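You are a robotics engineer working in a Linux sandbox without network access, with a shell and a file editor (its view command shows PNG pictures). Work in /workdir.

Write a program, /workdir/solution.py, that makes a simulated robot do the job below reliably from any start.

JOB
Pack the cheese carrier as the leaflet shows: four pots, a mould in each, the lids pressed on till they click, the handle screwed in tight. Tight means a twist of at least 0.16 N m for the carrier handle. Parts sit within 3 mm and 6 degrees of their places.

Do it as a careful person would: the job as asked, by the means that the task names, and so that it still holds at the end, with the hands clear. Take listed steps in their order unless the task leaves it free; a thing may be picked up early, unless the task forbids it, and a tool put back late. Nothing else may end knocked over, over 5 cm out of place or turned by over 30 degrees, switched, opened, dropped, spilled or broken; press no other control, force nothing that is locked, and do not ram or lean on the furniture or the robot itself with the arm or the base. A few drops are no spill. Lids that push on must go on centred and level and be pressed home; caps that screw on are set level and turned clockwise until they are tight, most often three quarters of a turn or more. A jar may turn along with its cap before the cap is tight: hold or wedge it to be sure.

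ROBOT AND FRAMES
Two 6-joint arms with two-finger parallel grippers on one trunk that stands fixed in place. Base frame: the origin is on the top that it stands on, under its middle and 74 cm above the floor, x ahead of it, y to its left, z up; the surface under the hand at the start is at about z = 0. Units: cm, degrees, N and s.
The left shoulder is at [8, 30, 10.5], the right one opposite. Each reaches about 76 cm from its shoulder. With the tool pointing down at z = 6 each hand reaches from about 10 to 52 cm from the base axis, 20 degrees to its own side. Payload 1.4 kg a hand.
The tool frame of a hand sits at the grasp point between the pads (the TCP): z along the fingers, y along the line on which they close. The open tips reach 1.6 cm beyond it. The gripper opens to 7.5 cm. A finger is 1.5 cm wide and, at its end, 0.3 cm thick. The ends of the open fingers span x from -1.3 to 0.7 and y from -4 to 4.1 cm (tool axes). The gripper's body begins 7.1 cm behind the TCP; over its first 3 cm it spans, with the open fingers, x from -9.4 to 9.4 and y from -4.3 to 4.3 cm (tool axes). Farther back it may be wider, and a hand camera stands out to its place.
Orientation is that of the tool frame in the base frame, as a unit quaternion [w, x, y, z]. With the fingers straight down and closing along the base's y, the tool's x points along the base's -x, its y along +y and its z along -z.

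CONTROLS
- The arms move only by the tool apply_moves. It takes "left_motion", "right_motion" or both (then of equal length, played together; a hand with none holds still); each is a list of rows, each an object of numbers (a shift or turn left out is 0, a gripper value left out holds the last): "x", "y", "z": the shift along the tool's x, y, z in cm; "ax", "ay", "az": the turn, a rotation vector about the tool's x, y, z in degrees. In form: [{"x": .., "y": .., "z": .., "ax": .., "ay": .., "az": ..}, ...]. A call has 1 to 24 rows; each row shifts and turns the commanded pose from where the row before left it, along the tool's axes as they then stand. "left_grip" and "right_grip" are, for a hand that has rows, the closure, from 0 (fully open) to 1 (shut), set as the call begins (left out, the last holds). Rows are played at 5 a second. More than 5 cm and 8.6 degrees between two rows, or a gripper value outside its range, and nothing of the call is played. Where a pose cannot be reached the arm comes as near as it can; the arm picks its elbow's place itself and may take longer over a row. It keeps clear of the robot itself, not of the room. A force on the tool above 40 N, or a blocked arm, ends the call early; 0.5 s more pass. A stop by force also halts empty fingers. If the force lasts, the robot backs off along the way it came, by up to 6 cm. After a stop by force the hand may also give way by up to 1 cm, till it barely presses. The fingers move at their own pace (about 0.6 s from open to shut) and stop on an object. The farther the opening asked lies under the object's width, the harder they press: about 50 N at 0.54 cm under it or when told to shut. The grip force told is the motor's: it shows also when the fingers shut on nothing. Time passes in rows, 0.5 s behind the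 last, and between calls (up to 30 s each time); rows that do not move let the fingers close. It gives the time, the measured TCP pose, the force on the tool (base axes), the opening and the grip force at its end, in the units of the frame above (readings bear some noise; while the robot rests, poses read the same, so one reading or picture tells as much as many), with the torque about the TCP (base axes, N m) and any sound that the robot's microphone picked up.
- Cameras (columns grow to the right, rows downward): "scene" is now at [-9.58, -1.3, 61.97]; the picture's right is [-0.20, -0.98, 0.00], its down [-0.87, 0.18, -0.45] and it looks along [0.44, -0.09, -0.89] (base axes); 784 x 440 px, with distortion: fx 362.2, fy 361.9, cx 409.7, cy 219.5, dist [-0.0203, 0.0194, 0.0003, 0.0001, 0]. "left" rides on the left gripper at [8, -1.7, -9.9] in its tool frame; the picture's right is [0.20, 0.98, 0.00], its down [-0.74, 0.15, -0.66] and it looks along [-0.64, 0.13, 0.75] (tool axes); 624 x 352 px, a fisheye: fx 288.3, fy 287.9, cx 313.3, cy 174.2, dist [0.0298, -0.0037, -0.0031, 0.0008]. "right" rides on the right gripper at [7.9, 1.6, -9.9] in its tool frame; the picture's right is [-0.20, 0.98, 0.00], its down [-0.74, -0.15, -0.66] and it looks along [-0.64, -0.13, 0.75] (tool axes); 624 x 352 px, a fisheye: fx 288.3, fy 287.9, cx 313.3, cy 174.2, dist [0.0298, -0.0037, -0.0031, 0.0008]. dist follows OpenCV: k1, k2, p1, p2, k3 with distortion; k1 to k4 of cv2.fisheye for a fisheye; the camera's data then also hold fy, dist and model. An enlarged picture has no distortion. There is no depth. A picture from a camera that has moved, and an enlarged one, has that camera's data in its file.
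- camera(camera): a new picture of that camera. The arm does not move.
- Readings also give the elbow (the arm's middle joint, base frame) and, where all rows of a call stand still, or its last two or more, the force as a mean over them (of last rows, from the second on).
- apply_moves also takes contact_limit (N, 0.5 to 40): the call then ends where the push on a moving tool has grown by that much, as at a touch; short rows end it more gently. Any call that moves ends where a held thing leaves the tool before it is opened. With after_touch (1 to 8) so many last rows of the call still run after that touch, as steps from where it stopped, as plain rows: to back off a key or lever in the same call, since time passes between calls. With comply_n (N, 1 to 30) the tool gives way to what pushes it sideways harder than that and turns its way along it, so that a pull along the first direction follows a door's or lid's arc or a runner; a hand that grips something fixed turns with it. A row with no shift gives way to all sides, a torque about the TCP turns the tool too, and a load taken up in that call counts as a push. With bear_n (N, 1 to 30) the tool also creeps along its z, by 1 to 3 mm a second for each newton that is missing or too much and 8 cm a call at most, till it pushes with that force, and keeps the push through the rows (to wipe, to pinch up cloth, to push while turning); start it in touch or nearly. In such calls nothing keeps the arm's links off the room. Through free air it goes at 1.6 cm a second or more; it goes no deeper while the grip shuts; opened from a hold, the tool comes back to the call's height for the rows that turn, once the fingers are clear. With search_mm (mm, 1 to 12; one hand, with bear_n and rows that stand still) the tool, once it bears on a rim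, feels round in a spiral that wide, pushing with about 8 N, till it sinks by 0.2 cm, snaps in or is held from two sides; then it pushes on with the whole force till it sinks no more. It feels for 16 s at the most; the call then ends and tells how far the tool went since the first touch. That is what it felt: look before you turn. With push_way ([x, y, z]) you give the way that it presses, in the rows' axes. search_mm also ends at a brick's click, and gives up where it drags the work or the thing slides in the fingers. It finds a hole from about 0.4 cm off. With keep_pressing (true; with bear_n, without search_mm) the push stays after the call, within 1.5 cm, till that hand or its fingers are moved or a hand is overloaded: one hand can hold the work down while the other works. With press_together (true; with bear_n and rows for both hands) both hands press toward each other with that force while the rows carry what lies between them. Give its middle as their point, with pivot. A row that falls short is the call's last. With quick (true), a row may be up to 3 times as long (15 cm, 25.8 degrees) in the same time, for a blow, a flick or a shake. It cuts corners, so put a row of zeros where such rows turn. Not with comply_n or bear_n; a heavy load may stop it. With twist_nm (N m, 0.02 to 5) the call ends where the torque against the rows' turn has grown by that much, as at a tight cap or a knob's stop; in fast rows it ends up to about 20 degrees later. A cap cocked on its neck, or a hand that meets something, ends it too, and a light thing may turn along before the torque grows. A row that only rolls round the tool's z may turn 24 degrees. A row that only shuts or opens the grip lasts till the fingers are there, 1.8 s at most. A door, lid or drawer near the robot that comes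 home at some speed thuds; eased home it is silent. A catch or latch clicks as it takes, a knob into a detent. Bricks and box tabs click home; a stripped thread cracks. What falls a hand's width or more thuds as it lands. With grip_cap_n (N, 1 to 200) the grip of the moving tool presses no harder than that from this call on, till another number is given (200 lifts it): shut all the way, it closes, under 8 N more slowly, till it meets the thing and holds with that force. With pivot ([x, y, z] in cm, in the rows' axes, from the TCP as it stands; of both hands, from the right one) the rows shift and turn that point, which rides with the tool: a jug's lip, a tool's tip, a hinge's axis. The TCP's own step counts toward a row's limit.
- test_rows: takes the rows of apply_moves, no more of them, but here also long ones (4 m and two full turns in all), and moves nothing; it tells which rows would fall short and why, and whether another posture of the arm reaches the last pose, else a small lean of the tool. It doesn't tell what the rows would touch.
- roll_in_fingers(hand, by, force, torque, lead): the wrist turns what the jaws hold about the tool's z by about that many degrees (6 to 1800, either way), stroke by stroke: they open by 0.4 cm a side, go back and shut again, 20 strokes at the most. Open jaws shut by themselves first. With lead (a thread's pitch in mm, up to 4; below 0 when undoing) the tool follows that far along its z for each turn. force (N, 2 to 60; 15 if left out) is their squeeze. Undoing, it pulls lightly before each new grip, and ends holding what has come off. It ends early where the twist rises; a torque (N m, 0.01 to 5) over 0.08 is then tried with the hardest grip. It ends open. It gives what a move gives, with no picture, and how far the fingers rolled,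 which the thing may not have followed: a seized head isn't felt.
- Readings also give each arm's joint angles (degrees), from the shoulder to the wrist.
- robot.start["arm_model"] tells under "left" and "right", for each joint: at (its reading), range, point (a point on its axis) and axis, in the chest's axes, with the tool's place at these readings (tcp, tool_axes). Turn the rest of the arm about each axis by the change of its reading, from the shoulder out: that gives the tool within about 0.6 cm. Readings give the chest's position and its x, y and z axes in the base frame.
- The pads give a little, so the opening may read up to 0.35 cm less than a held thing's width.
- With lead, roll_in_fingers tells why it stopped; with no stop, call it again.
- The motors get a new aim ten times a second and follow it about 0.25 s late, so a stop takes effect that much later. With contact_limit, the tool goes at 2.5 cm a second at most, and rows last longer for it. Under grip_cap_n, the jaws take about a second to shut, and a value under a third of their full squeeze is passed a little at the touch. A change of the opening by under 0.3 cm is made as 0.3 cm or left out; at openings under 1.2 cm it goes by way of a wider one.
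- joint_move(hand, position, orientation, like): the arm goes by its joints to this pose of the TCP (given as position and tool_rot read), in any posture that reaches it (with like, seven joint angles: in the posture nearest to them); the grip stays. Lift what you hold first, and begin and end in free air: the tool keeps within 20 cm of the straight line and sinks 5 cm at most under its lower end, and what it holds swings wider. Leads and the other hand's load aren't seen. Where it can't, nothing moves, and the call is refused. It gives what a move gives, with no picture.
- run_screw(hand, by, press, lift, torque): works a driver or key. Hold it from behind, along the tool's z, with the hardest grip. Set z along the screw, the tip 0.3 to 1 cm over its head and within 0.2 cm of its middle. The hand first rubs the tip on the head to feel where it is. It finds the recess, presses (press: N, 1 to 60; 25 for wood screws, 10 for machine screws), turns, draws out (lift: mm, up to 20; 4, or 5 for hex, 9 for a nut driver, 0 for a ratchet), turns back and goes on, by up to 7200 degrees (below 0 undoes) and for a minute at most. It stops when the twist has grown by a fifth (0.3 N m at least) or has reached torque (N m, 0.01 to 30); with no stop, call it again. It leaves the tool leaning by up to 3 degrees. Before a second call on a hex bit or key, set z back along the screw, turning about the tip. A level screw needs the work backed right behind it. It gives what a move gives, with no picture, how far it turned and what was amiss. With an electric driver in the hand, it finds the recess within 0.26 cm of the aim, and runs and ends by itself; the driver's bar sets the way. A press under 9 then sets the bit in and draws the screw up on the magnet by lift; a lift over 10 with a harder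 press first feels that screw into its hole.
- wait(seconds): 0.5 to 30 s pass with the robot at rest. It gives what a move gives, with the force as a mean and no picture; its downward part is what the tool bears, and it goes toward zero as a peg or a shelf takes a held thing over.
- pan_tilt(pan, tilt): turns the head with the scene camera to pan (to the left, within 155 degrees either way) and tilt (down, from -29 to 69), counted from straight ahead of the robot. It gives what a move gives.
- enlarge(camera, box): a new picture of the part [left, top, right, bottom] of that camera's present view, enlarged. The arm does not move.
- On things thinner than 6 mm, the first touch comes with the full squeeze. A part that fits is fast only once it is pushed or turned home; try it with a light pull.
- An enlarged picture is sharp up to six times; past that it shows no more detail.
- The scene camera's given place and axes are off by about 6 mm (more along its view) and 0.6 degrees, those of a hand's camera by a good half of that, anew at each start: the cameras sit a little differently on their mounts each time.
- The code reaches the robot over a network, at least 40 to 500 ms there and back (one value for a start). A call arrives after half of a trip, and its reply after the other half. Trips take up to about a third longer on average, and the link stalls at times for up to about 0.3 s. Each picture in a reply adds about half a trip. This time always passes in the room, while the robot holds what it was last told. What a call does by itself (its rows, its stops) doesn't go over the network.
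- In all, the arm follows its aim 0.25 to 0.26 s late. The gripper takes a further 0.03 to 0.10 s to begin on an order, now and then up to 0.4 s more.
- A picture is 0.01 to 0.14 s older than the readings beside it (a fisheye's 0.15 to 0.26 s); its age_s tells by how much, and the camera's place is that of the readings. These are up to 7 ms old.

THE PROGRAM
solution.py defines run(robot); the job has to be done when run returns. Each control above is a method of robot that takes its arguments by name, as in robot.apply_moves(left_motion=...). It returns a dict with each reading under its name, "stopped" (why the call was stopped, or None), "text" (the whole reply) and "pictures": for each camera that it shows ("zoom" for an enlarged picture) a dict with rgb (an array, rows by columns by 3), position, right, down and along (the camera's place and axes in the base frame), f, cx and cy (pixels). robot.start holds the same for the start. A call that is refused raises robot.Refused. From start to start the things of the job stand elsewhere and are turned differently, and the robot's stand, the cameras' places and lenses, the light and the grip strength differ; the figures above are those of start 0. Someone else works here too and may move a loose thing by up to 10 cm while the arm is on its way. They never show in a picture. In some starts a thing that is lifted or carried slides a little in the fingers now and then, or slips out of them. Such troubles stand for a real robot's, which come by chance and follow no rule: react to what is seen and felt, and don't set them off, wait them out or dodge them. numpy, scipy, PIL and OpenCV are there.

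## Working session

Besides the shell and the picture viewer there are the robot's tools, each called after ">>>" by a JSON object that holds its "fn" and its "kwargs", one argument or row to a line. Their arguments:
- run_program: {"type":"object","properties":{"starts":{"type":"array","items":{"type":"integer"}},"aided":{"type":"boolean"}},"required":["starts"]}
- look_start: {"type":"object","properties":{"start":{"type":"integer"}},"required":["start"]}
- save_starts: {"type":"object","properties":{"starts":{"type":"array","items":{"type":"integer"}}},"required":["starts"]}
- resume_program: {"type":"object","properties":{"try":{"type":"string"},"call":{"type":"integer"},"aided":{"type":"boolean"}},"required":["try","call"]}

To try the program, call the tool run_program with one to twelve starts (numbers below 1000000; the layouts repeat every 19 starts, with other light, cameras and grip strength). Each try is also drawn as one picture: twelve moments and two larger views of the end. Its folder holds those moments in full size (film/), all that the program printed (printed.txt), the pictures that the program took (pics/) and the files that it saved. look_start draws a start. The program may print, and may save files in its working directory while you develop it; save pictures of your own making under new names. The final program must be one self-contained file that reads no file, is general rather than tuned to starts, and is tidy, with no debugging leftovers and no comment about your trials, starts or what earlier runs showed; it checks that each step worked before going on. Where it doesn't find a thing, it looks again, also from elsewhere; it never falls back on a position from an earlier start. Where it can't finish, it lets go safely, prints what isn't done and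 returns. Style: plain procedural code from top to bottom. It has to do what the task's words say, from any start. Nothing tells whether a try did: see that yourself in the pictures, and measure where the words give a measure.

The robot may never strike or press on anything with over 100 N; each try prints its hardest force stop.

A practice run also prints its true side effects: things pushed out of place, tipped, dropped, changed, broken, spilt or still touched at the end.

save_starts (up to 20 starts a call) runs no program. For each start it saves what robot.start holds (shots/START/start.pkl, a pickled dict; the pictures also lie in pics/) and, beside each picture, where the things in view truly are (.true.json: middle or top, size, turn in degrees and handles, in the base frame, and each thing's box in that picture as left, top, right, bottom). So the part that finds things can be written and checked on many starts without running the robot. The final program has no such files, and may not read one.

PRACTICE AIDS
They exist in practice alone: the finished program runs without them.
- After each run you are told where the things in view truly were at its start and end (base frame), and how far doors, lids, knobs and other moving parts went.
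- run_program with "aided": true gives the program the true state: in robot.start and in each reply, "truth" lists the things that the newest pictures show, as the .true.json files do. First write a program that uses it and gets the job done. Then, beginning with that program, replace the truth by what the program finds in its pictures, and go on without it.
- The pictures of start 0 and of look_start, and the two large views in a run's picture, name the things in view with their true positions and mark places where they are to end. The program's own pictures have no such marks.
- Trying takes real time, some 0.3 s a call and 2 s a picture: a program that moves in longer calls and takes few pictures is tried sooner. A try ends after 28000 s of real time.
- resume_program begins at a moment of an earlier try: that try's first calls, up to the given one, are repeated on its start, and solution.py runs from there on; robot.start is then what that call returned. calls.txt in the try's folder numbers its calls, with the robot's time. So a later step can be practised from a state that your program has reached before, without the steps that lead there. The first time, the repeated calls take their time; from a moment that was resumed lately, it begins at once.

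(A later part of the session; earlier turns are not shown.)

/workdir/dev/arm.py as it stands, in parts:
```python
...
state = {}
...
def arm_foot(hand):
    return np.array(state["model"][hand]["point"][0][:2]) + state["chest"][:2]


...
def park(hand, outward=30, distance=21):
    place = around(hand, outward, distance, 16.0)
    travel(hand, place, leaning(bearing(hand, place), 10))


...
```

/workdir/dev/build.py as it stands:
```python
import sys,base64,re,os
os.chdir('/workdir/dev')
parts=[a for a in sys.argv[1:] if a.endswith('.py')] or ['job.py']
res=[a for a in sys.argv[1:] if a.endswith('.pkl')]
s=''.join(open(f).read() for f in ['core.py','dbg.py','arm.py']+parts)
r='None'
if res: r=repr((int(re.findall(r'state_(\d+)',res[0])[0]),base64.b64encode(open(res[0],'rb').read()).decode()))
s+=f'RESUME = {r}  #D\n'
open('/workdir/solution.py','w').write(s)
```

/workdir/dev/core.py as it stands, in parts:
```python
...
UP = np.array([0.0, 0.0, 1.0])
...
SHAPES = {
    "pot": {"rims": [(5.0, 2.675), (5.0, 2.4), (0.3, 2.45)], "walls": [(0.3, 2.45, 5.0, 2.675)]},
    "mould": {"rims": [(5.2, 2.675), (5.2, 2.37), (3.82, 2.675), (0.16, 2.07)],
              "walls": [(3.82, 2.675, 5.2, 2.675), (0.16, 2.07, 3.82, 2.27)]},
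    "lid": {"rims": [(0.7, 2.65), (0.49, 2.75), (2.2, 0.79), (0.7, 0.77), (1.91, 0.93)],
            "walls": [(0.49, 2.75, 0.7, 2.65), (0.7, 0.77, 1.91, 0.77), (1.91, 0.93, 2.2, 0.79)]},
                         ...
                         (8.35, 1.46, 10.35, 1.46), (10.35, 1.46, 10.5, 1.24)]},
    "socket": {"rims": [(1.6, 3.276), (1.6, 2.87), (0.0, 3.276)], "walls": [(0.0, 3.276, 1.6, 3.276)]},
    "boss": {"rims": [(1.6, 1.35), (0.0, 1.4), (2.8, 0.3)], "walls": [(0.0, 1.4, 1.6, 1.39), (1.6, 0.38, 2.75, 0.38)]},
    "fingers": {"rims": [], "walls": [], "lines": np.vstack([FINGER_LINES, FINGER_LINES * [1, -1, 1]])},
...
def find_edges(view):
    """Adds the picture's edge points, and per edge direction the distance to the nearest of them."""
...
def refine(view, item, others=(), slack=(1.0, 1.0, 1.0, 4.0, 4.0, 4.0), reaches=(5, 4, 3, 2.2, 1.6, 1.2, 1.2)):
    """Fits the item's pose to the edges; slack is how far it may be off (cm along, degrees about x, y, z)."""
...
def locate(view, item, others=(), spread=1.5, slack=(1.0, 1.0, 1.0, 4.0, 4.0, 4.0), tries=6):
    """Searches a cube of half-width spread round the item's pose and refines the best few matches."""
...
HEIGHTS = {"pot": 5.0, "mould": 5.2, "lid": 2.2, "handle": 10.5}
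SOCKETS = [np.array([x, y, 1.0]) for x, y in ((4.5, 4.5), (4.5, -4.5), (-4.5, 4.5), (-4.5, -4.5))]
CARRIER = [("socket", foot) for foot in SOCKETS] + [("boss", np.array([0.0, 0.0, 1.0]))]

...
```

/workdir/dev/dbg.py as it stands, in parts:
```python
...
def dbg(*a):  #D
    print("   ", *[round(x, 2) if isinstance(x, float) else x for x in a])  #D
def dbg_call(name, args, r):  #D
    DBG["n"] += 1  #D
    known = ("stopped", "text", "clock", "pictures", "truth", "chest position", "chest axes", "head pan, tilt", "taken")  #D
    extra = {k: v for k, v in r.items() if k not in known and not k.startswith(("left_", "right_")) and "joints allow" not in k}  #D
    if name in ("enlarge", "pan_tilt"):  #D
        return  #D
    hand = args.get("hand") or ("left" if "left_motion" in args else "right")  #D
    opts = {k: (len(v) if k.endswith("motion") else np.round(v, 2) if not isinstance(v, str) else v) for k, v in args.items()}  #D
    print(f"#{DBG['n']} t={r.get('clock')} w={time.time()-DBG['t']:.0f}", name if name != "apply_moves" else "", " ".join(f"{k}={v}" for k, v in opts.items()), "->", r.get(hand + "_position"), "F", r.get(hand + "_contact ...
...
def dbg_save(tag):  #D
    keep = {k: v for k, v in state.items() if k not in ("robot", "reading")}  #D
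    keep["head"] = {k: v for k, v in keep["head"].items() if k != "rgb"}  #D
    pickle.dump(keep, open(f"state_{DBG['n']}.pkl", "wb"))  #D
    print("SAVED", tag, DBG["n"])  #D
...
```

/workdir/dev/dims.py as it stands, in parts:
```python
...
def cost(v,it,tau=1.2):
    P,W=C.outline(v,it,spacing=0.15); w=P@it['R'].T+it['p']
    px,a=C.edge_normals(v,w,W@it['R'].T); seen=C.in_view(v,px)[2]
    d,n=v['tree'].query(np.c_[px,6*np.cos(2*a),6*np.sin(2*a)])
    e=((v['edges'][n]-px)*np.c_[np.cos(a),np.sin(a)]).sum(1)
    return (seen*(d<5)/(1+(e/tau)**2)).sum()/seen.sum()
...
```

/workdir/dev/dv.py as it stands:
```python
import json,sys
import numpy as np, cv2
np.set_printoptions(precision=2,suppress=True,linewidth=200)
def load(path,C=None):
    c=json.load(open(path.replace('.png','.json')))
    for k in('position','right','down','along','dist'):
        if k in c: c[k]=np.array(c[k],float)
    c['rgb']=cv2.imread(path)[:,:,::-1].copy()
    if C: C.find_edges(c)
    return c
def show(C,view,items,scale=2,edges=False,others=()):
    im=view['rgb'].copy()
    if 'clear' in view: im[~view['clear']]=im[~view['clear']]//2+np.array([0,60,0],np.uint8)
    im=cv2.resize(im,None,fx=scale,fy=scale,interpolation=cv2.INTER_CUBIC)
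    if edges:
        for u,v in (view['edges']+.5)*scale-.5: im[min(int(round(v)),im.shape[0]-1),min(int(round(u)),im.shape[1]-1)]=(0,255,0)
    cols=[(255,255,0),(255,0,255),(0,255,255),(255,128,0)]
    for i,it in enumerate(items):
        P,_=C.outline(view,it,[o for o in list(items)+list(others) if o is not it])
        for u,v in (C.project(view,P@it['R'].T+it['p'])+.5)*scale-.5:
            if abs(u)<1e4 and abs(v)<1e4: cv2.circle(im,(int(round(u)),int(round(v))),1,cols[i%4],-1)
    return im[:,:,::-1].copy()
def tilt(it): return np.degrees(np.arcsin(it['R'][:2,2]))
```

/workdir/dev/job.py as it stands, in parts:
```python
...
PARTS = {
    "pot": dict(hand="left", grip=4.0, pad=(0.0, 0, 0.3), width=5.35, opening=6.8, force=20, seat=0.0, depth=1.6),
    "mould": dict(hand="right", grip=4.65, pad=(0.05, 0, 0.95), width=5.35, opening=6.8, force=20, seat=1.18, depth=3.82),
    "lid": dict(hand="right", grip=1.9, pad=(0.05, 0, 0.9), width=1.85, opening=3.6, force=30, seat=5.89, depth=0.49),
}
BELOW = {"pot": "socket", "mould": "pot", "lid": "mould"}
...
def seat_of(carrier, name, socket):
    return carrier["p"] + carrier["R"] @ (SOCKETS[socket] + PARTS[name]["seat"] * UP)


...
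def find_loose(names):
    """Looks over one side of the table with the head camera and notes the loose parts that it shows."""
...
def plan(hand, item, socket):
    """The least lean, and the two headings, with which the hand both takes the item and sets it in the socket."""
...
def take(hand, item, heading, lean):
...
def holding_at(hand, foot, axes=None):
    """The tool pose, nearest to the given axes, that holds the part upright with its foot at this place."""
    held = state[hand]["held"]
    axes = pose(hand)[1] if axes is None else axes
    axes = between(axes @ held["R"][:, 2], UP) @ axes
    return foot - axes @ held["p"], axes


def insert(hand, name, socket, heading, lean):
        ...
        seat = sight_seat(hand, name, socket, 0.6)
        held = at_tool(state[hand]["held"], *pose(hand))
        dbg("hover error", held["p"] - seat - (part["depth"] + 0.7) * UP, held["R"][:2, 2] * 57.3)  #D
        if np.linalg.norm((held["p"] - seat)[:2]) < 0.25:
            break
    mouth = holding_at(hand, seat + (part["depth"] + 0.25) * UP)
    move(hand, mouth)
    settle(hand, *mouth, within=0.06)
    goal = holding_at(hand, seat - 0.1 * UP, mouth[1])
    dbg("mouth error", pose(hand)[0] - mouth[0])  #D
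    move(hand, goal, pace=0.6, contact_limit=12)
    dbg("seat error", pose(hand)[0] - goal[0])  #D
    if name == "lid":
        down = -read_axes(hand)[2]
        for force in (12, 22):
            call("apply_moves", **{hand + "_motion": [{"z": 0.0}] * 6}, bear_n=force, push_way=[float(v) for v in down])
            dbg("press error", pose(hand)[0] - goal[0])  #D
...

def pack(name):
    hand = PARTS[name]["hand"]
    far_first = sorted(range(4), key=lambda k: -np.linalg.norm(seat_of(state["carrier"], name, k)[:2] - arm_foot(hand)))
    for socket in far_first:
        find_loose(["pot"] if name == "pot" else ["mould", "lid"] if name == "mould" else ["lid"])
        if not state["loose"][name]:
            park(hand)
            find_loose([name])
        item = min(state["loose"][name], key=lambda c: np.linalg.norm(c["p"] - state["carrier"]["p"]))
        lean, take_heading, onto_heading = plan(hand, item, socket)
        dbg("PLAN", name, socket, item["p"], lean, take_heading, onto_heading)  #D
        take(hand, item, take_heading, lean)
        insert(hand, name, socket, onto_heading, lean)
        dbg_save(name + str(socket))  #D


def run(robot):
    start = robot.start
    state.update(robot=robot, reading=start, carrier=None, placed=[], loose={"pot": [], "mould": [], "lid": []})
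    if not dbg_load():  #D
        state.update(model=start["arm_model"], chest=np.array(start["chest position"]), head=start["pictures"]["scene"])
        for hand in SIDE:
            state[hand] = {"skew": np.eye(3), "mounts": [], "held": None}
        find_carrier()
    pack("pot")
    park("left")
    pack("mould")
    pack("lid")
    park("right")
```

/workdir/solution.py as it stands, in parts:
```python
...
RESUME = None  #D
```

View /tmp/s.jpg

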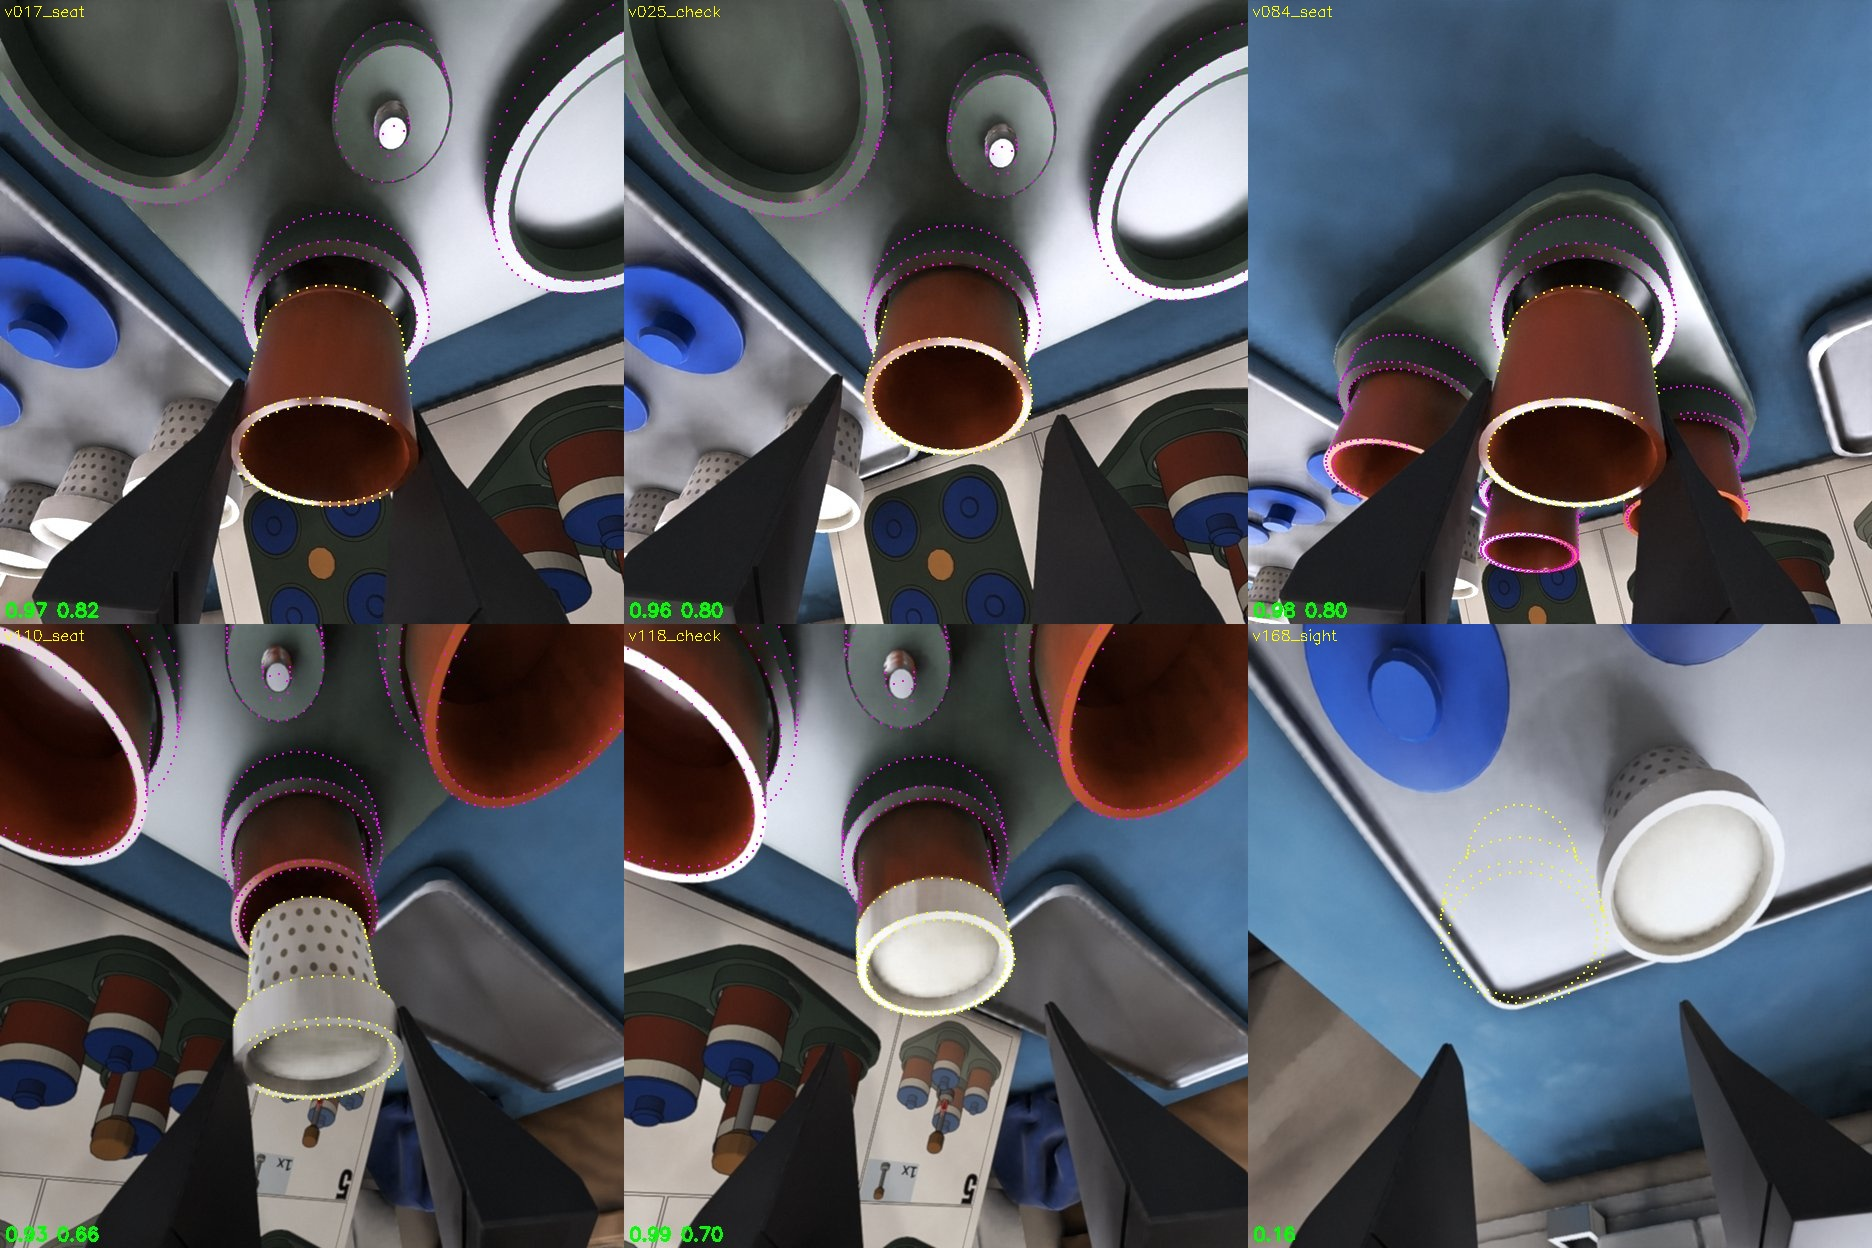

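```bash
cd /workdir/dev; nproc; cat >> dv.py <<'E'
import pickle
def loadv(path,C):
    d=pickle.load(open(path,'rb')); v=d['view']; v['rgb']=cv2.imdecode(d['png'],1)
    v['clear']=np.unpackbits(d['clear'])[:v['rgb'].shape[0]*v['rgb'].shape[1]].reshape(v['rgb'].shape[:2]).astype(bool)
    C.find_edges(v); return v,d['items'],d['others']
E
cat > g9.py <<'E'
import core as C, dims
from dv import *
from multiprocessing import Pool
D='../runs/006_start7/'
cases=[]
for f,pots,moulds in (('v025_check',[1],[]),('v047_check',[1,3],[]),('v071_check',[1,3,0],[]),('v092_check',[0,1,2,3],[]),('v118_check',[0,1,2,3],[0]),('v140_check',[0,1,2,3],[0,2]),('v164_check',[0,1,2,3],[0,2,1])):
    v,items,_=loadv(D+f+'.pkl',C); cases.append((v,items[1],pots,moulds))
names='s top plate rout rch bosstop bossr studtop studr mouldz'.split()
def make(x):
    s,top,plate,rout,rch,bt,br,st,sr,mz=x
    C.SHAPES['socket']={'rims':[(top,rout),(top,rch),(plate,rout)],'walls':[(plate,rout,top,rout)]}
    C.SHAPES['boss']={'rims':[(bt,br-0.05),(plate,br),(st,sr-0.08)],'walls':[(plate,br,bt,br),(bt,sr,st-0.05,sr)]}
    S=[np.array([a*s,b*s,0]) for a,b in((1,1),(1,-1),(-1,1),(-1,-1))]
    return [[('socket',f) for f in S]+[('boss',np.zeros(3))]+[('pot',S[k]+[0,0,1.4]) for k in p]+[('mould',S[k]+[0,0,mz]) for k in m] for v,it,p,m in cases]
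def ev(a):
    x,its=a
    parts=make(x)
    r=[C.refine(c[0],dict(it,parts=p),reaches=(4,3,2,1.2,1.2)) for c,it,p in zip(cases,its,parts)]
    return np.mean([dims.cost(c[0],it,1.5) for c,it in zip(cases,r)]),r
x=np.array([4.4,2.7,1.4,3.22,2.82,2.7,1.38,3.8,.38,2.6])
its=[dict(c[1],p=c[1]['p']) for c in cases]
parts=make(x); its=[C.locate(c[0],dict(it,parts=p),spread=0.8) for c,it,p in zip(cases,its,parts)]
with Pool(4) as P:
  for r in range(5):
    for k in range(len(x)):
        ys=[]
        for d in np.linspace(-.3,.3,9)/(1+1.5*r)*(0.4 if k in(0,3,4,6,8) else 1):
            y=x.copy(); y[k]+=d; ys.append(y)
        res=P.map(ev,[(y,its) for y in ys]); b=int(np.argmax([q[0] for q in res])); x=ys[b]; its=res[b][1]
    print(dict(zip(names,np.round(x,3).tolist())),res[b][0],flush=True)
make(x)
for it in its: print(it['p'],tilt(it),it['fit'])
ims=[show(C,c[0],[it],1) for c,it in zip(cases,its)]
cv2.imwrite('/tmp/s.jpg',np.vstack([np.hstack(ims[:3]),np.hstack(ims[3:6])]))
E
time python g9.py
```

```text
2
{'s': 4.4, 'top': 2.925, 'plate': 1.325, 'rout': 3.19, 'rch': 2.79, 'bosstop': 2.925, 'bossr': 1.38, 'studtop': 3.65, 'studr': 0.38, 'mouldz': 2.6} 0.7826652124306871
{'s': 4.388, 'top': 2.925, 'plate': 1.325, 'rout': 3.19, 'rch': 2.79, 'bosstop': 2.925, 'bossr': 1.38, 'studtop': 3.68, 'studr': 0.392, 'mouldz': 2.6} 0.7947282926483761
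{'s': 4.381, 'top': 2.925, 'plate': 1.344, 'rout': 3.183, 'rch': 2.79, 'bosstop': 2.944, 'bossr': 1.38, 'studtop': 3.68, 'studr': 0.384, 'mouldz': 2.581} 0.7967209862539016
{'s': 4.375, 'top': 2.939, 'plate': 1.344, 'rout': 3.183, 'rch': 2.785, 'bosstop': 2.944, 'bossr': 1.38, 'studtop': 3.666, 'studr': 0.384, 'mouldz': 2.595} 0.7980956332739272
{'s': 4.375, 'top': 2.939, 'plate': 1.344, 'rout': 3.183, 'rch': 2.789, 'bosstop': 2.944, 'bossr': 1.376, 'studtop': 3.666, 'studr': 0.384, 'mouldz': 2.595} 0.7984664285786707
[32.46  3.95  0.48] [ 0.1  -0.02] 0.856442842470736
[32.56  3.98  0.51] [-0.43  0.15] 0.8711615803162703
[32.48  4.02  0.4 ] [ 0.17 -0.3 ] 0.8074128900963816
[32.53  4.06  0.38] [-0.28 -0.15] 0.8776176776140818
[33.17  3.1  -0.07] [-0.42  0.13] 0.8194073519471232
[33.15  3.55 -0.03] [-0.32 -1.5 ] 0.875840316590123
[32.92  3.17 -0.08] [-0.78 -0.48] 0.7617301050114964
real	0m38.775s
user	1m5.050s
sys	0m1.264s
```

View /tmp/s.jpg

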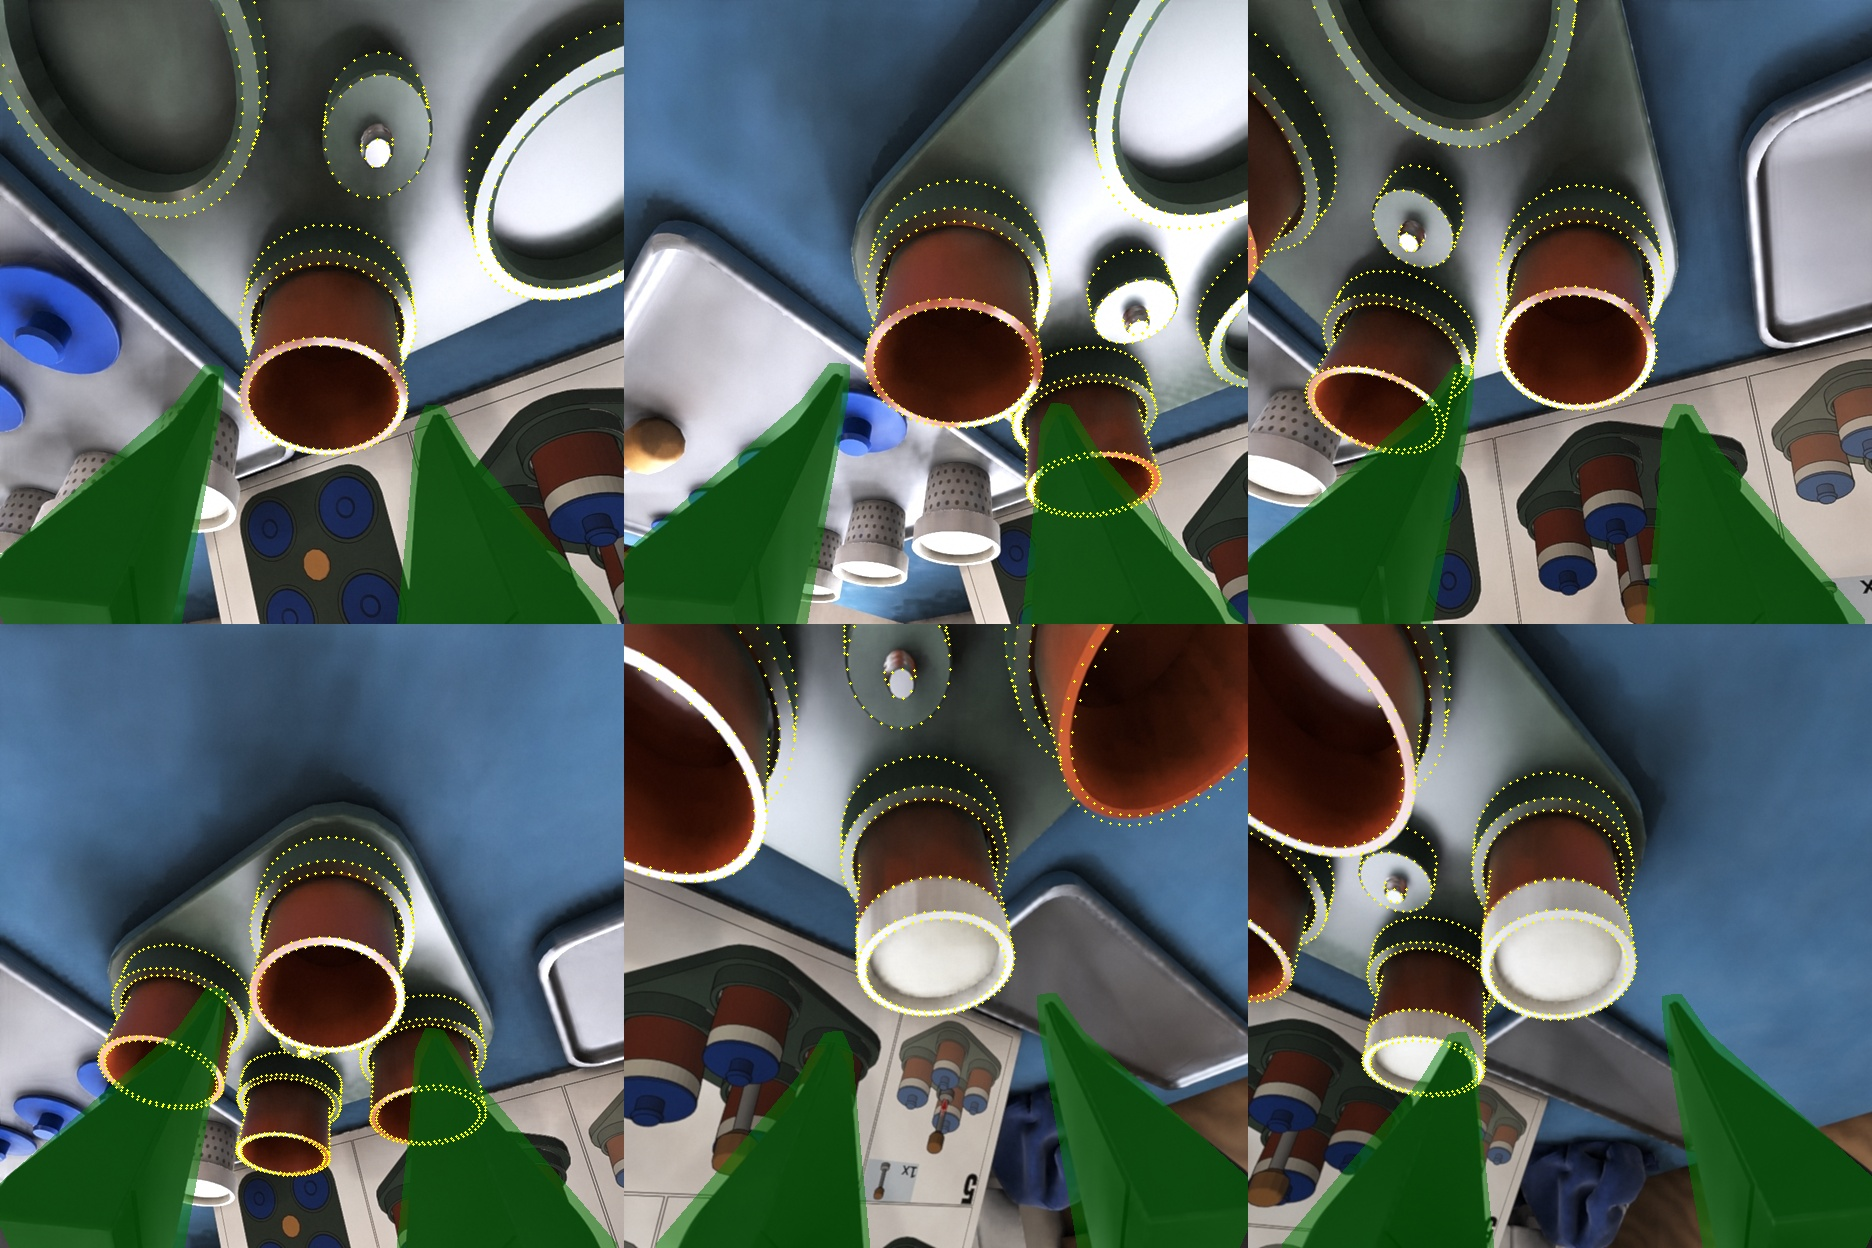

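```bash
cd /workdir/dev; python - <<'E'
s=open('core.py').read()
s=s.replace('''"socket": {"rims": [(1.6, 3.276), (1.6, 2.87), (0.0, 3.276)], "walls": [(0.0, 3.276, 1.6, 3.276)]},''','''"socket": {"rims": [(1.56, 3.19), (1.56, 2.79), (0.0, 3.19)], "walls": [(0.0, 3.19, 1.56, 3.19)]},''')
s=s.replace('''"boss": {"rims": [(1.6, 1.35), (0.0, 1.4), (2.8, 0.3)], "walls": [(0.0, 1.4, 1.6, 1.39), (1.6, 0.38, 2.75, 0.38)]},''','''"boss": {"rims": [(1.56, 1.33), (0.0, 1.38), (2.33, 0.3)], "walls": [(0.0, 1.38, 1.56, 1.38), (1.56, 0.38, 2.3, 0.38)]},''')
s=s.replace('''SOCKETS = [np.array([x, y, 1.0]) for x, y in ((4.5, 4.5), (4.5, -4.5), (-4.5, 4.5), (-4.5, -4.5))]''','''SOCKETS = [np.array([x, y, 1.4]) for x, y in ((4.39, 4.39), (4.39, -4.39), (-4.39, 4.39), (-4.39, -4.39))]''')
s=s.replace('''("boss", np.array([0.0, 0.0, 1.0]))''','''("boss", np.array([0.0, 0.0, 1.4]))''')
open('core.py','w').write(s)
s=open('job.py').read()
s=s.replace('seat=1.18','seat=1.2').replace('seat=5.89','seat=5.91')
old=s[s.index('def pack(name):'):s.index('def run(robot)')]
new='''def pack(name):
    hand = PARTS[name]["hand"]
    far_first = sorted(range(4), key=lambda k: -np.linalg.norm(seat_of(state["carrier"], name, k)[:2] - arm_foot(hand)))
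    for socket in far_first:
        while (name, socket) not in state["placed"]:
            if not state["loose"][name]:
                park(hand)
                find_loose(["pot"] if name == "pot" else ["mould", "lid"] if name == "mould" else ["lid"])
            item = min(state["loose"][name], key=lambda c: np.linalg.norm(c["p"] - state["carrier"]["p"]))
            lean, take_heading, onto_heading = plan(hand, item, socket)
            dbg("PLAN", name, socket, item["p"], lean, take_heading, onto_heading)  #D
            try:
                take(hand, item, take_heading, lean)
            except Trouble as trouble:
                print(trouble)
                state["loose"][name] = []
                continue
            insert(hand, name, socket, onto_heading, lean)
            dbg_save(name + str(socket))  #D


'''
s=s.replace(old,new).replace('''    pack("pot")
    park("left")''','''    pack("pot")
    if RESUME is None: park("left")''')
open('job.py','w').write(s)
E
python build.py ../runs/006_start7/state_164.pkl; tail -8 ../runs/006_start7/calls.txt
```

```text
161 198.2 s apply_moves
162 199.2 s apply_moves
163 200.6 s apply_moves
164 200.7 s enlarge
165 202.7 s pan_tilt
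166 202.8 s enlarge
167 207.4 s apply_moves
168 207.5 s enlarge
```

>>> {"fn": "resume_program", "kwargs": {
  "try": "006_start7",
  "call": 164
}}

```text
start 7: the program crashed; ended at 219 s after 12 calls; force stops 0; side effects: none; picture: runs/007_start7/film.png
truly, at the start (base frame, cm): cheese carrier middle [32.3, 4.0, 1.9], turned -90.0 degrees; cheese pot middle [39.1, 44.1, 3.1], turned -90.0 degrees; cheese mould middle [39.8, -10.9, 3.2], turned -90.0 degrees; cheese pot middle [39.1, 35.7, 3.1], turned -90.0 degrees; cheese mould middle [39.8, -19.3, 3.2], turned -90.0 degrees; cheese pot middle [37.8, 26.9, 3.1], turned -156.0 degrees; cheese mould middle [39.8, -27.7, 3.2], turned -90.0 degrees; cheese pot middle [39.1, 18.9, 3.1], turned -90.0 degrees; cheese mould middle [39.8, -36.1, 3.2], turned -90.0 degrees; cheese lid middle [31.3, -10.9, 1.7], turned -90.0 degrees; cheese lid middle [31.3, -19.3, 1.7], turned -90.0 degrees; cheese lid middle [31.3, -27.7, 1.7], turned -90.0 degrees; cheese lid middle [31.3, -36.1, 1.7], turned -90.0 degrees; carrier handle middle [23.7, -25.1, 2.1], turned -97.0 degrees; steel tray middle [39.1, 31.5, 0.7], turned -90.0 degrees; steel tray middle [31.8, -23.5, 0.7], turned -90.0 degrees
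truly, at the end (base frame, cm): cheese carrier middle [32.3, 4.0, 1.9], turned -90.0 degrees; cheese pot middle [27.9, 8.4, 3.9], turned -156.0 degrees; cheese mould middle [36.9, 8.4, 5.2], turned -68.0 degrees; cheese pot middle [36.8, 8.4, 3.9], turned -166.0 degrees; cheese mould middle [28.0, 8.4, 5.2], turned -46.0 degrees; cheese pot middle [27.9, -0.4, 3.9], turned 155.0 degrees; cheese mould middle [36.8, -0.5, 5.2], turned -68.0 degrees; cheese pot middle [36.8, -0.4, 3.9], turned -116.0 degrees; cheese mould middle [37.8, -36.3, 3.1], turned 4.0 degrees; cheese lid middle [31.3, -10.9, 1.7], turned -90.0 degrees; cheese lid middle [31.3, -19.3, 1.7], turned -90.0 degrees; cheese lid middle [31.3, -27.7, 1.7], turned -90.0 degrees; cheese lid middle [31.3, -36.1, 1.7], turned -90.0 degrees; carrier handle middle [23.9, -25.1, 2.0], turned -11.0 degrees; steel tray middle [31.8, -23.5, 0.7], turned -90.0 degrees; steel tray middle [39.1, 31.5, 0.7], turned -90.0 degrees
0.01 -0.01  1.  ] fit 0.83/157; [ 30.84 -34.85   0.31] [ 0.01 -0.01  1.  ] fit 0.78/151; [ 47.63 -10.65   0.51] [0. 0. 1.] fit 0.32/150; [47.41 -5.99  0.54] [-0. -0.  1.] fit 0.28/150
    PLAN mould 3 [ 37.22 -29.25  -0.02] 15 1.34 51.71
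#170 t=212.1 w=317  right_motion=10 right_grip=0.0 -> [36.64, -29.24, 9.52] F [0.0, -0.3, -0.8] T [-0.01, -0.01, 0.01] w 7.5 0.1  
    mount [ 7.95  1.61 -9.98] [-0.64 -0.13  0.75]
    tips [-0.22 -0.17  0.68] 0.85
    v171 sight [ 37.79 -30.33   0.66] [-0.02  0.02  1.  ] fit 0.94/175
    level [1.3  0.99 0.  ] skew [-1.6  -3.1   0.45]
#172 t=213.6 w=322  right_motion=2 right_grip=0.09 -> [37.74, -29.83, 8.37] F [0.8, 1.2, 0.9] T [0.0, 0.03, 0.02] w 6.8 0.1  
    mount [ 7.97  1.61 -9.96] [-0.64 -0.13  0.76]
    v173 sight [ 37.56 -30.34   0.53] [0. 0. 1.] fit 0.90/175
    level [ 0.13 -0.06  0.  ] skew [-1.72 -3.15  0.48]
#174 t=215.5 w=326  right_motion=4 contact_limit=14 -> [37.37, -30.43, 6.1] F [-0.2, 0.2, 0.2] T [0.01, 0.0, 0.01] w 6.8 0.2  
    grasp error [-0.   -0.1  -0.01] [1.24 0.12 5.44]
#175 t=217.3 w=329  right_motion=1 right_grip=1.0 grip_cap_n=20 -> [37.28, -30.47, 5.87] F [0.1, 1.0, 0.7] T [0.0, 0.03, -0.02] w 5.35 16.6  
#176 t=218.9 w=332  right_motion=13 -> [35.96, -25.42, 13.57] F [1.4, 0.3, 0.7] T [-0.01, 0.0, -0.04] w 4.31 0.0 STOP stopped in row 5 (right hand): the held thing left the tool; the commanded pose is now the measured one {'stopped in row 5 (right hand)': 'the held thing left the tool; the commanded pose is now the measured one'}
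Traceback (most recent call last):
  File "solution.py", line 788, in run
    pack("mould")
    ~~~~^^^^^^^^^
  File "solution.py", line 774, in pack
    insert(hand, name, socket, onto_heading, lean)
    ~~~~~~^^^^^^^^^^^^^^^^^^^^^^^^^^^^^^^^^^^^^^^^
  File "solution.py", line 722, in insert
    travel(hand, *holding_at(hand, seat + (part["depth"] + 2.2) * UP, leaning(heading, lean)), rest=1)
    ~~~~~~^^^^^^^^^^^^^^^^^^^^^^^^^^^^^^^^^^^^^^^^^^^^^^^^^^^^^^^^^^^^^^^^^^^^^^^^^^^^^^^^^^^^^^^^^^^^
  File "solution.py", line 498, in travel
    raise Trouble("the move was cut short: " + str(reply["stopped"]))
<run_path>.Trouble: the move was cut short: stopped in row 5 (right hand): the held thing left the tool; the commanded pose is now the measured one
```

```bash
cd /workdir/runs/007_start7; ls . film; cat calls.txt | tail -5
```

```text
.:
calls.txt
film
film.png
pics
printed.txt
solution.py
v166_sight.jpg
v166_sight.pkl
v169_loose_lid.jpg
v169_loose_lid.pkl
v169_loose_mould.jpg
v169_loose_mould.pkl
v171_sight.jpg
v171_sight.pkl
v173_sight.jpg
v173_sight.pkl

film:
00_0s.png
01_19s.png
02_31s.png
03_50s.png
04_67s.png
05_84s.png
06_97s.png
07_116s.png
08_139s.png
09_165s.png
10_189s.png
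11_219s.png
172 213.6 s apply_moves
173 213.7 s enlarge
174 215.5 s apply_moves
175 217.3 s apply_moves
176 218.9 s apply_moves
```

View /workdir/runs/007_start7/film.png

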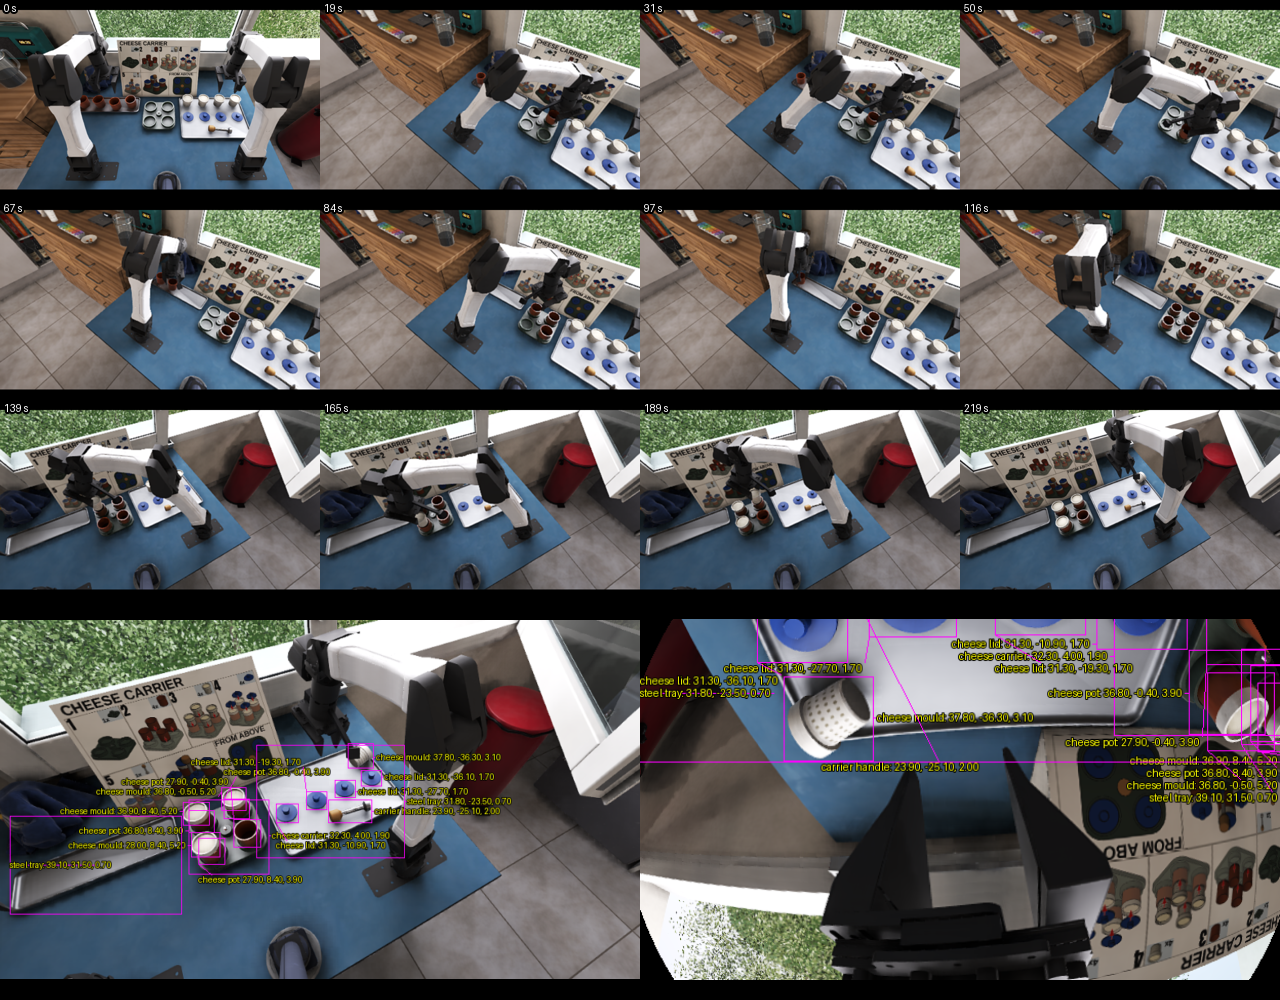

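```bash
cd /workdir/dev; python - <<'E'
s=open('job.py').read()
s=s.replace('''grip=4.65, pad=(0.05, 0, 0.95), width=5.35, opening=6.8, force=20''','''grip=4.55, pad=(0.0, 0, 0.3), width=5.35, opening=6.8, force=40''')
s=s.replace('''            insert(hand, name, socket, onto_heading, lean)
''','''            try:
                insert(hand, name, socket, onto_heading, lean)
            except Trouble as trouble:
                print(trouble)
                state[hand]["held"] = None
                break
''')
s=s.replace('''        while (name, socket) not in state["placed"]:''','''        while (name, socket) not in state["placed"] and (name == "pot" or (BELOW[name], socket) in state["placed"]):''')
s=s.replace('''goal = holding_at(hand, seat - 0.1 * UP, mouth[1])''','''goal = holding_at(hand, seat + (0.7 if name == "mould" else -0.1) * UP, mouth[1])''')
open('job.py','w').write(s)
s=open('dbg.py').read()
s=s.replace('''and "joints allow" not in k}''','''and "joints allow" not in k and not k.startswith("stopped")}''')
open('dbg.py','w').write(s)
E
python build.py ../runs/006_start7/state_164.pkl
```

```text
(no output)
```

>>> {"fn": "resume_program", "kwargs": {
  "try": "006_start7",
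  "call": 164
}}

```text
start 7: the program did not end by itself; ended at 15972 s after 15180 calls; force stops 0; side effects: none; picture: runs/008_start7/film.png
truly, at the start (base frame, cm): cheese carrier middle [32.3, 4.0, 1.9], turned -90.0 degrees; cheese pot middle [39.1, 44.1, 3.1], turned -90.0 degrees; cheese mould middle [39.8, -10.9, 3.2], turned -90.0 degrees; cheese pot middle [39.1, 35.7, 3.1], turned -90.0 degrees; cheese mould middle [39.8, -19.3, 3.2], turned -90.0 degrees; cheese pot middle [37.8, 26.9, 3.1], turned -156.0 degrees; cheese mould middle [39.8, -27.7, 3.2], turned -90.0 degrees; cheese pot middle [39.1, 18.9, 3.1], turned -90.0 degrees; cheese mould middle [39.8, -36.1, 3.2], turned -90.0 degrees; cheese lid middle [31.3, -10.9, 1.7], turned -90.0 degrees; cheese lid middle [31.3, -19.3, 1.7], turned -90.0 degrees; cheese lid middle [31.3, -27.7, 1.7], turned -90.0 degrees; cheese lid middle [31.3, -36.1, 1.7], turned -90.0 degrees; carrier handle middle [23.7, -25.1, 2.1], turned -97.0 degrees; steel tray middle [39.1, 31.5, 0.7], turned -90.0 degrees; steel tray middle [31.8, -23.5, 0.7], turned -90.0 degrees
truly, at the end (base frame, cm): cheese carrier middle [32.3, 4.0, 1.9], turned -90.0 degrees; cheese pot middle [28.0, 8.4, 3.9], turned -155.0 degrees; cheese mould middle [36.9, 8.3, 5.2], turned -72.0 degrees; cheese pot middle [36.8, 8.3, 3.9], turned -169.0 degrees; cheese mould middle [28.1, 8.4, 5.2], turned -45.0 degrees; cheese pot middle [27.9, -0.4, 3.9], turned 155.0 degrees; cheese mould middle [36.0, -1.9, 5.2], turned -56.0 degrees; cheese pot middle [36.5, -0.8, 4.7], turned -133.0 degrees; cheese mould middle [28.0, -0.3, 5.2], turned -40.0 degrees; cheese lid middle [36.9, 8.3, 8.5], turned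 -81.0 degrees; cheese lid middle [28.1, 8.4, 8.5], turned -55.0 degrees; cheese lid middle [34.8, -4.6, 6.8], turned -64.0 degrees; cheese lid middle [31.3, -36.1, 1.7], turned -90.0 degrees; carrier handle middle [23.9, -25.1, 2.0], turned -11.0 degrees; steel tray middle [31.8, -23.5, 0.7], turned -90.0 degrees; steel tray middle [39.1, 31.5, 0.7], turned -90.0 degrees
0.1] T [0.02, 0.01, 0.0] w 7.5 0.1  
    mount [ 7.93  1.63 -9.98] [-0.64 -0.13  0.76]
    v15325 sight [ 32.15 -37.05  -0.86] [ 0.04 -0.01  1.  ] fit 0.30/146
the lid is not where it was seen
#15326 t=15953.7 w=27964  right_motion=5 -> [24.32, -40.34, 15.78] F [-0.6, -0.1, -1.9] T [0.03, -0.03, -0.04] w 7.5 0.1  
    v15328 loose_lid [ 30.84 -34.86   0.31] [ 0.01 -0.01  1.  ] fit 0.79/151; [ 47.57 -10.67   0.51] [-0.  0.  1.] fit 0.30/150
    PLAN lid 3 [ 30.84 -34.86   0.31] 15 -11.1 -8.66
#15329 t=15956.9 w=27970  right_motion=6 right_grip=0.0 -> [30.48, -34.94, 6.91] F [0.0, 0.0, -0.4] T [0.02, -0.02, -0.01] w 7.5 0.1  
    mount [ 7.96  1.64 -9.98] [-0.64 -0.13  0.75]
    v15330 sight [ 32.2  -37.05  -0.86] [-0.   -0.05  1.  ] fit 0.27/146
the lid is not where it was seen
#15331 t=15958.8 w=27974  right_motion=5 -> [24.35, -40.56, 15.73] F [0.2, -0.4, 0.6] T [-0.03, 0.04, -0.02] w 7.5 0.1  
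    v15333 loose_lid [ 30.84 -34.85   0.31] [ 0.01 -0.01  1.  ] fit 0.79/151; [ 47.58 -10.66   0.52] [-0.  0.  1.] fit 0.32/149; [47.41 -5.99  0.54] [-0. -0.  1.] fit 0.24/150
    PLAN lid 3 [ 30.84 -34.85   0.31] 15 -11.1 -8.66
#15334 t=15962.0 w=27980  right_motion=6 right_grip=0.0 -> [30.65, -34.82, 6.84] F [0.2, -0.8, -0.6] T [0.03, 0.04, -0.02] w 7.5 0.2  
    mount [ 7.93  1.62 -9.98] [-0.64 -0.13  0.76]
    v15335 sight [ 32.11 -37.1   -0.88] [ 0.03 -0.01  1.  ] fit 0.26/146
the lid is not where it was seen
#15336 t=15963.9 w=27985  right_motion=5 -> [24.17, -40.42, 15.82] F [0.1, -0.5, 0.4] T [-0.04, -0.02, 0.02] w 7.5 0.1  
    v15338 loose_lid [ 30.84 -34.86   0.31] [ 0.01 -0.01  1.  ] fit 0.77/151; [ 47.7  -10.76   0.52] [0. 0. 1.] fit 0.33/151; [47.39 -6.06  0.54] [-0. -0.  1.] fit 0.26/150
    PLAN lid 3 [ 30.84 -34.86   0.31] 15 -11.1 -8.66
#15339 t=15967.2 w=27990  right_motion=6 right_grip=0.0 -> [30.66, -34.87, 6.82] F [-0.2, -0.1, -0.4] T [0.02, 0.02, -0.03] w 7.5 0.0  
    mount [ 7.96  1.62 -9.96] [-0.64 -0.13  0.75]
    v15340 sight [ 32.15 -37.12  -0.92] [ 0.03 -0.01  1.  ] fit 0.28/145
the lid is not where it was seen
#15341 t=15969.1 w=27995  right_motion=5 -> [24.2, -40.46, 15.84] F [-0.7, 0.4, 0.5] T [0.01, -0.01, -0.02] w 7.5 0.2  
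    v15343 loose_lid [ 30.84 -34.85   0.31] [ 0.01 -0.01  1.  ] fit 0.78/151; [ 47.65 -10.66   0.51] [0. 0. 1.] fit 0.31/150
    PLAN lid 3 [ 30.84 -34.85   0.31] 15 -11.1 -8.66
#15344 t=15972.3 w=27999  right_motion=6 right_grip=0.0 -> [30.61, -34.89, 6.92] F [-0.3, 0.8, 1.4] T [0.02, 0.02, -0.02] w 7.5 0.0
```

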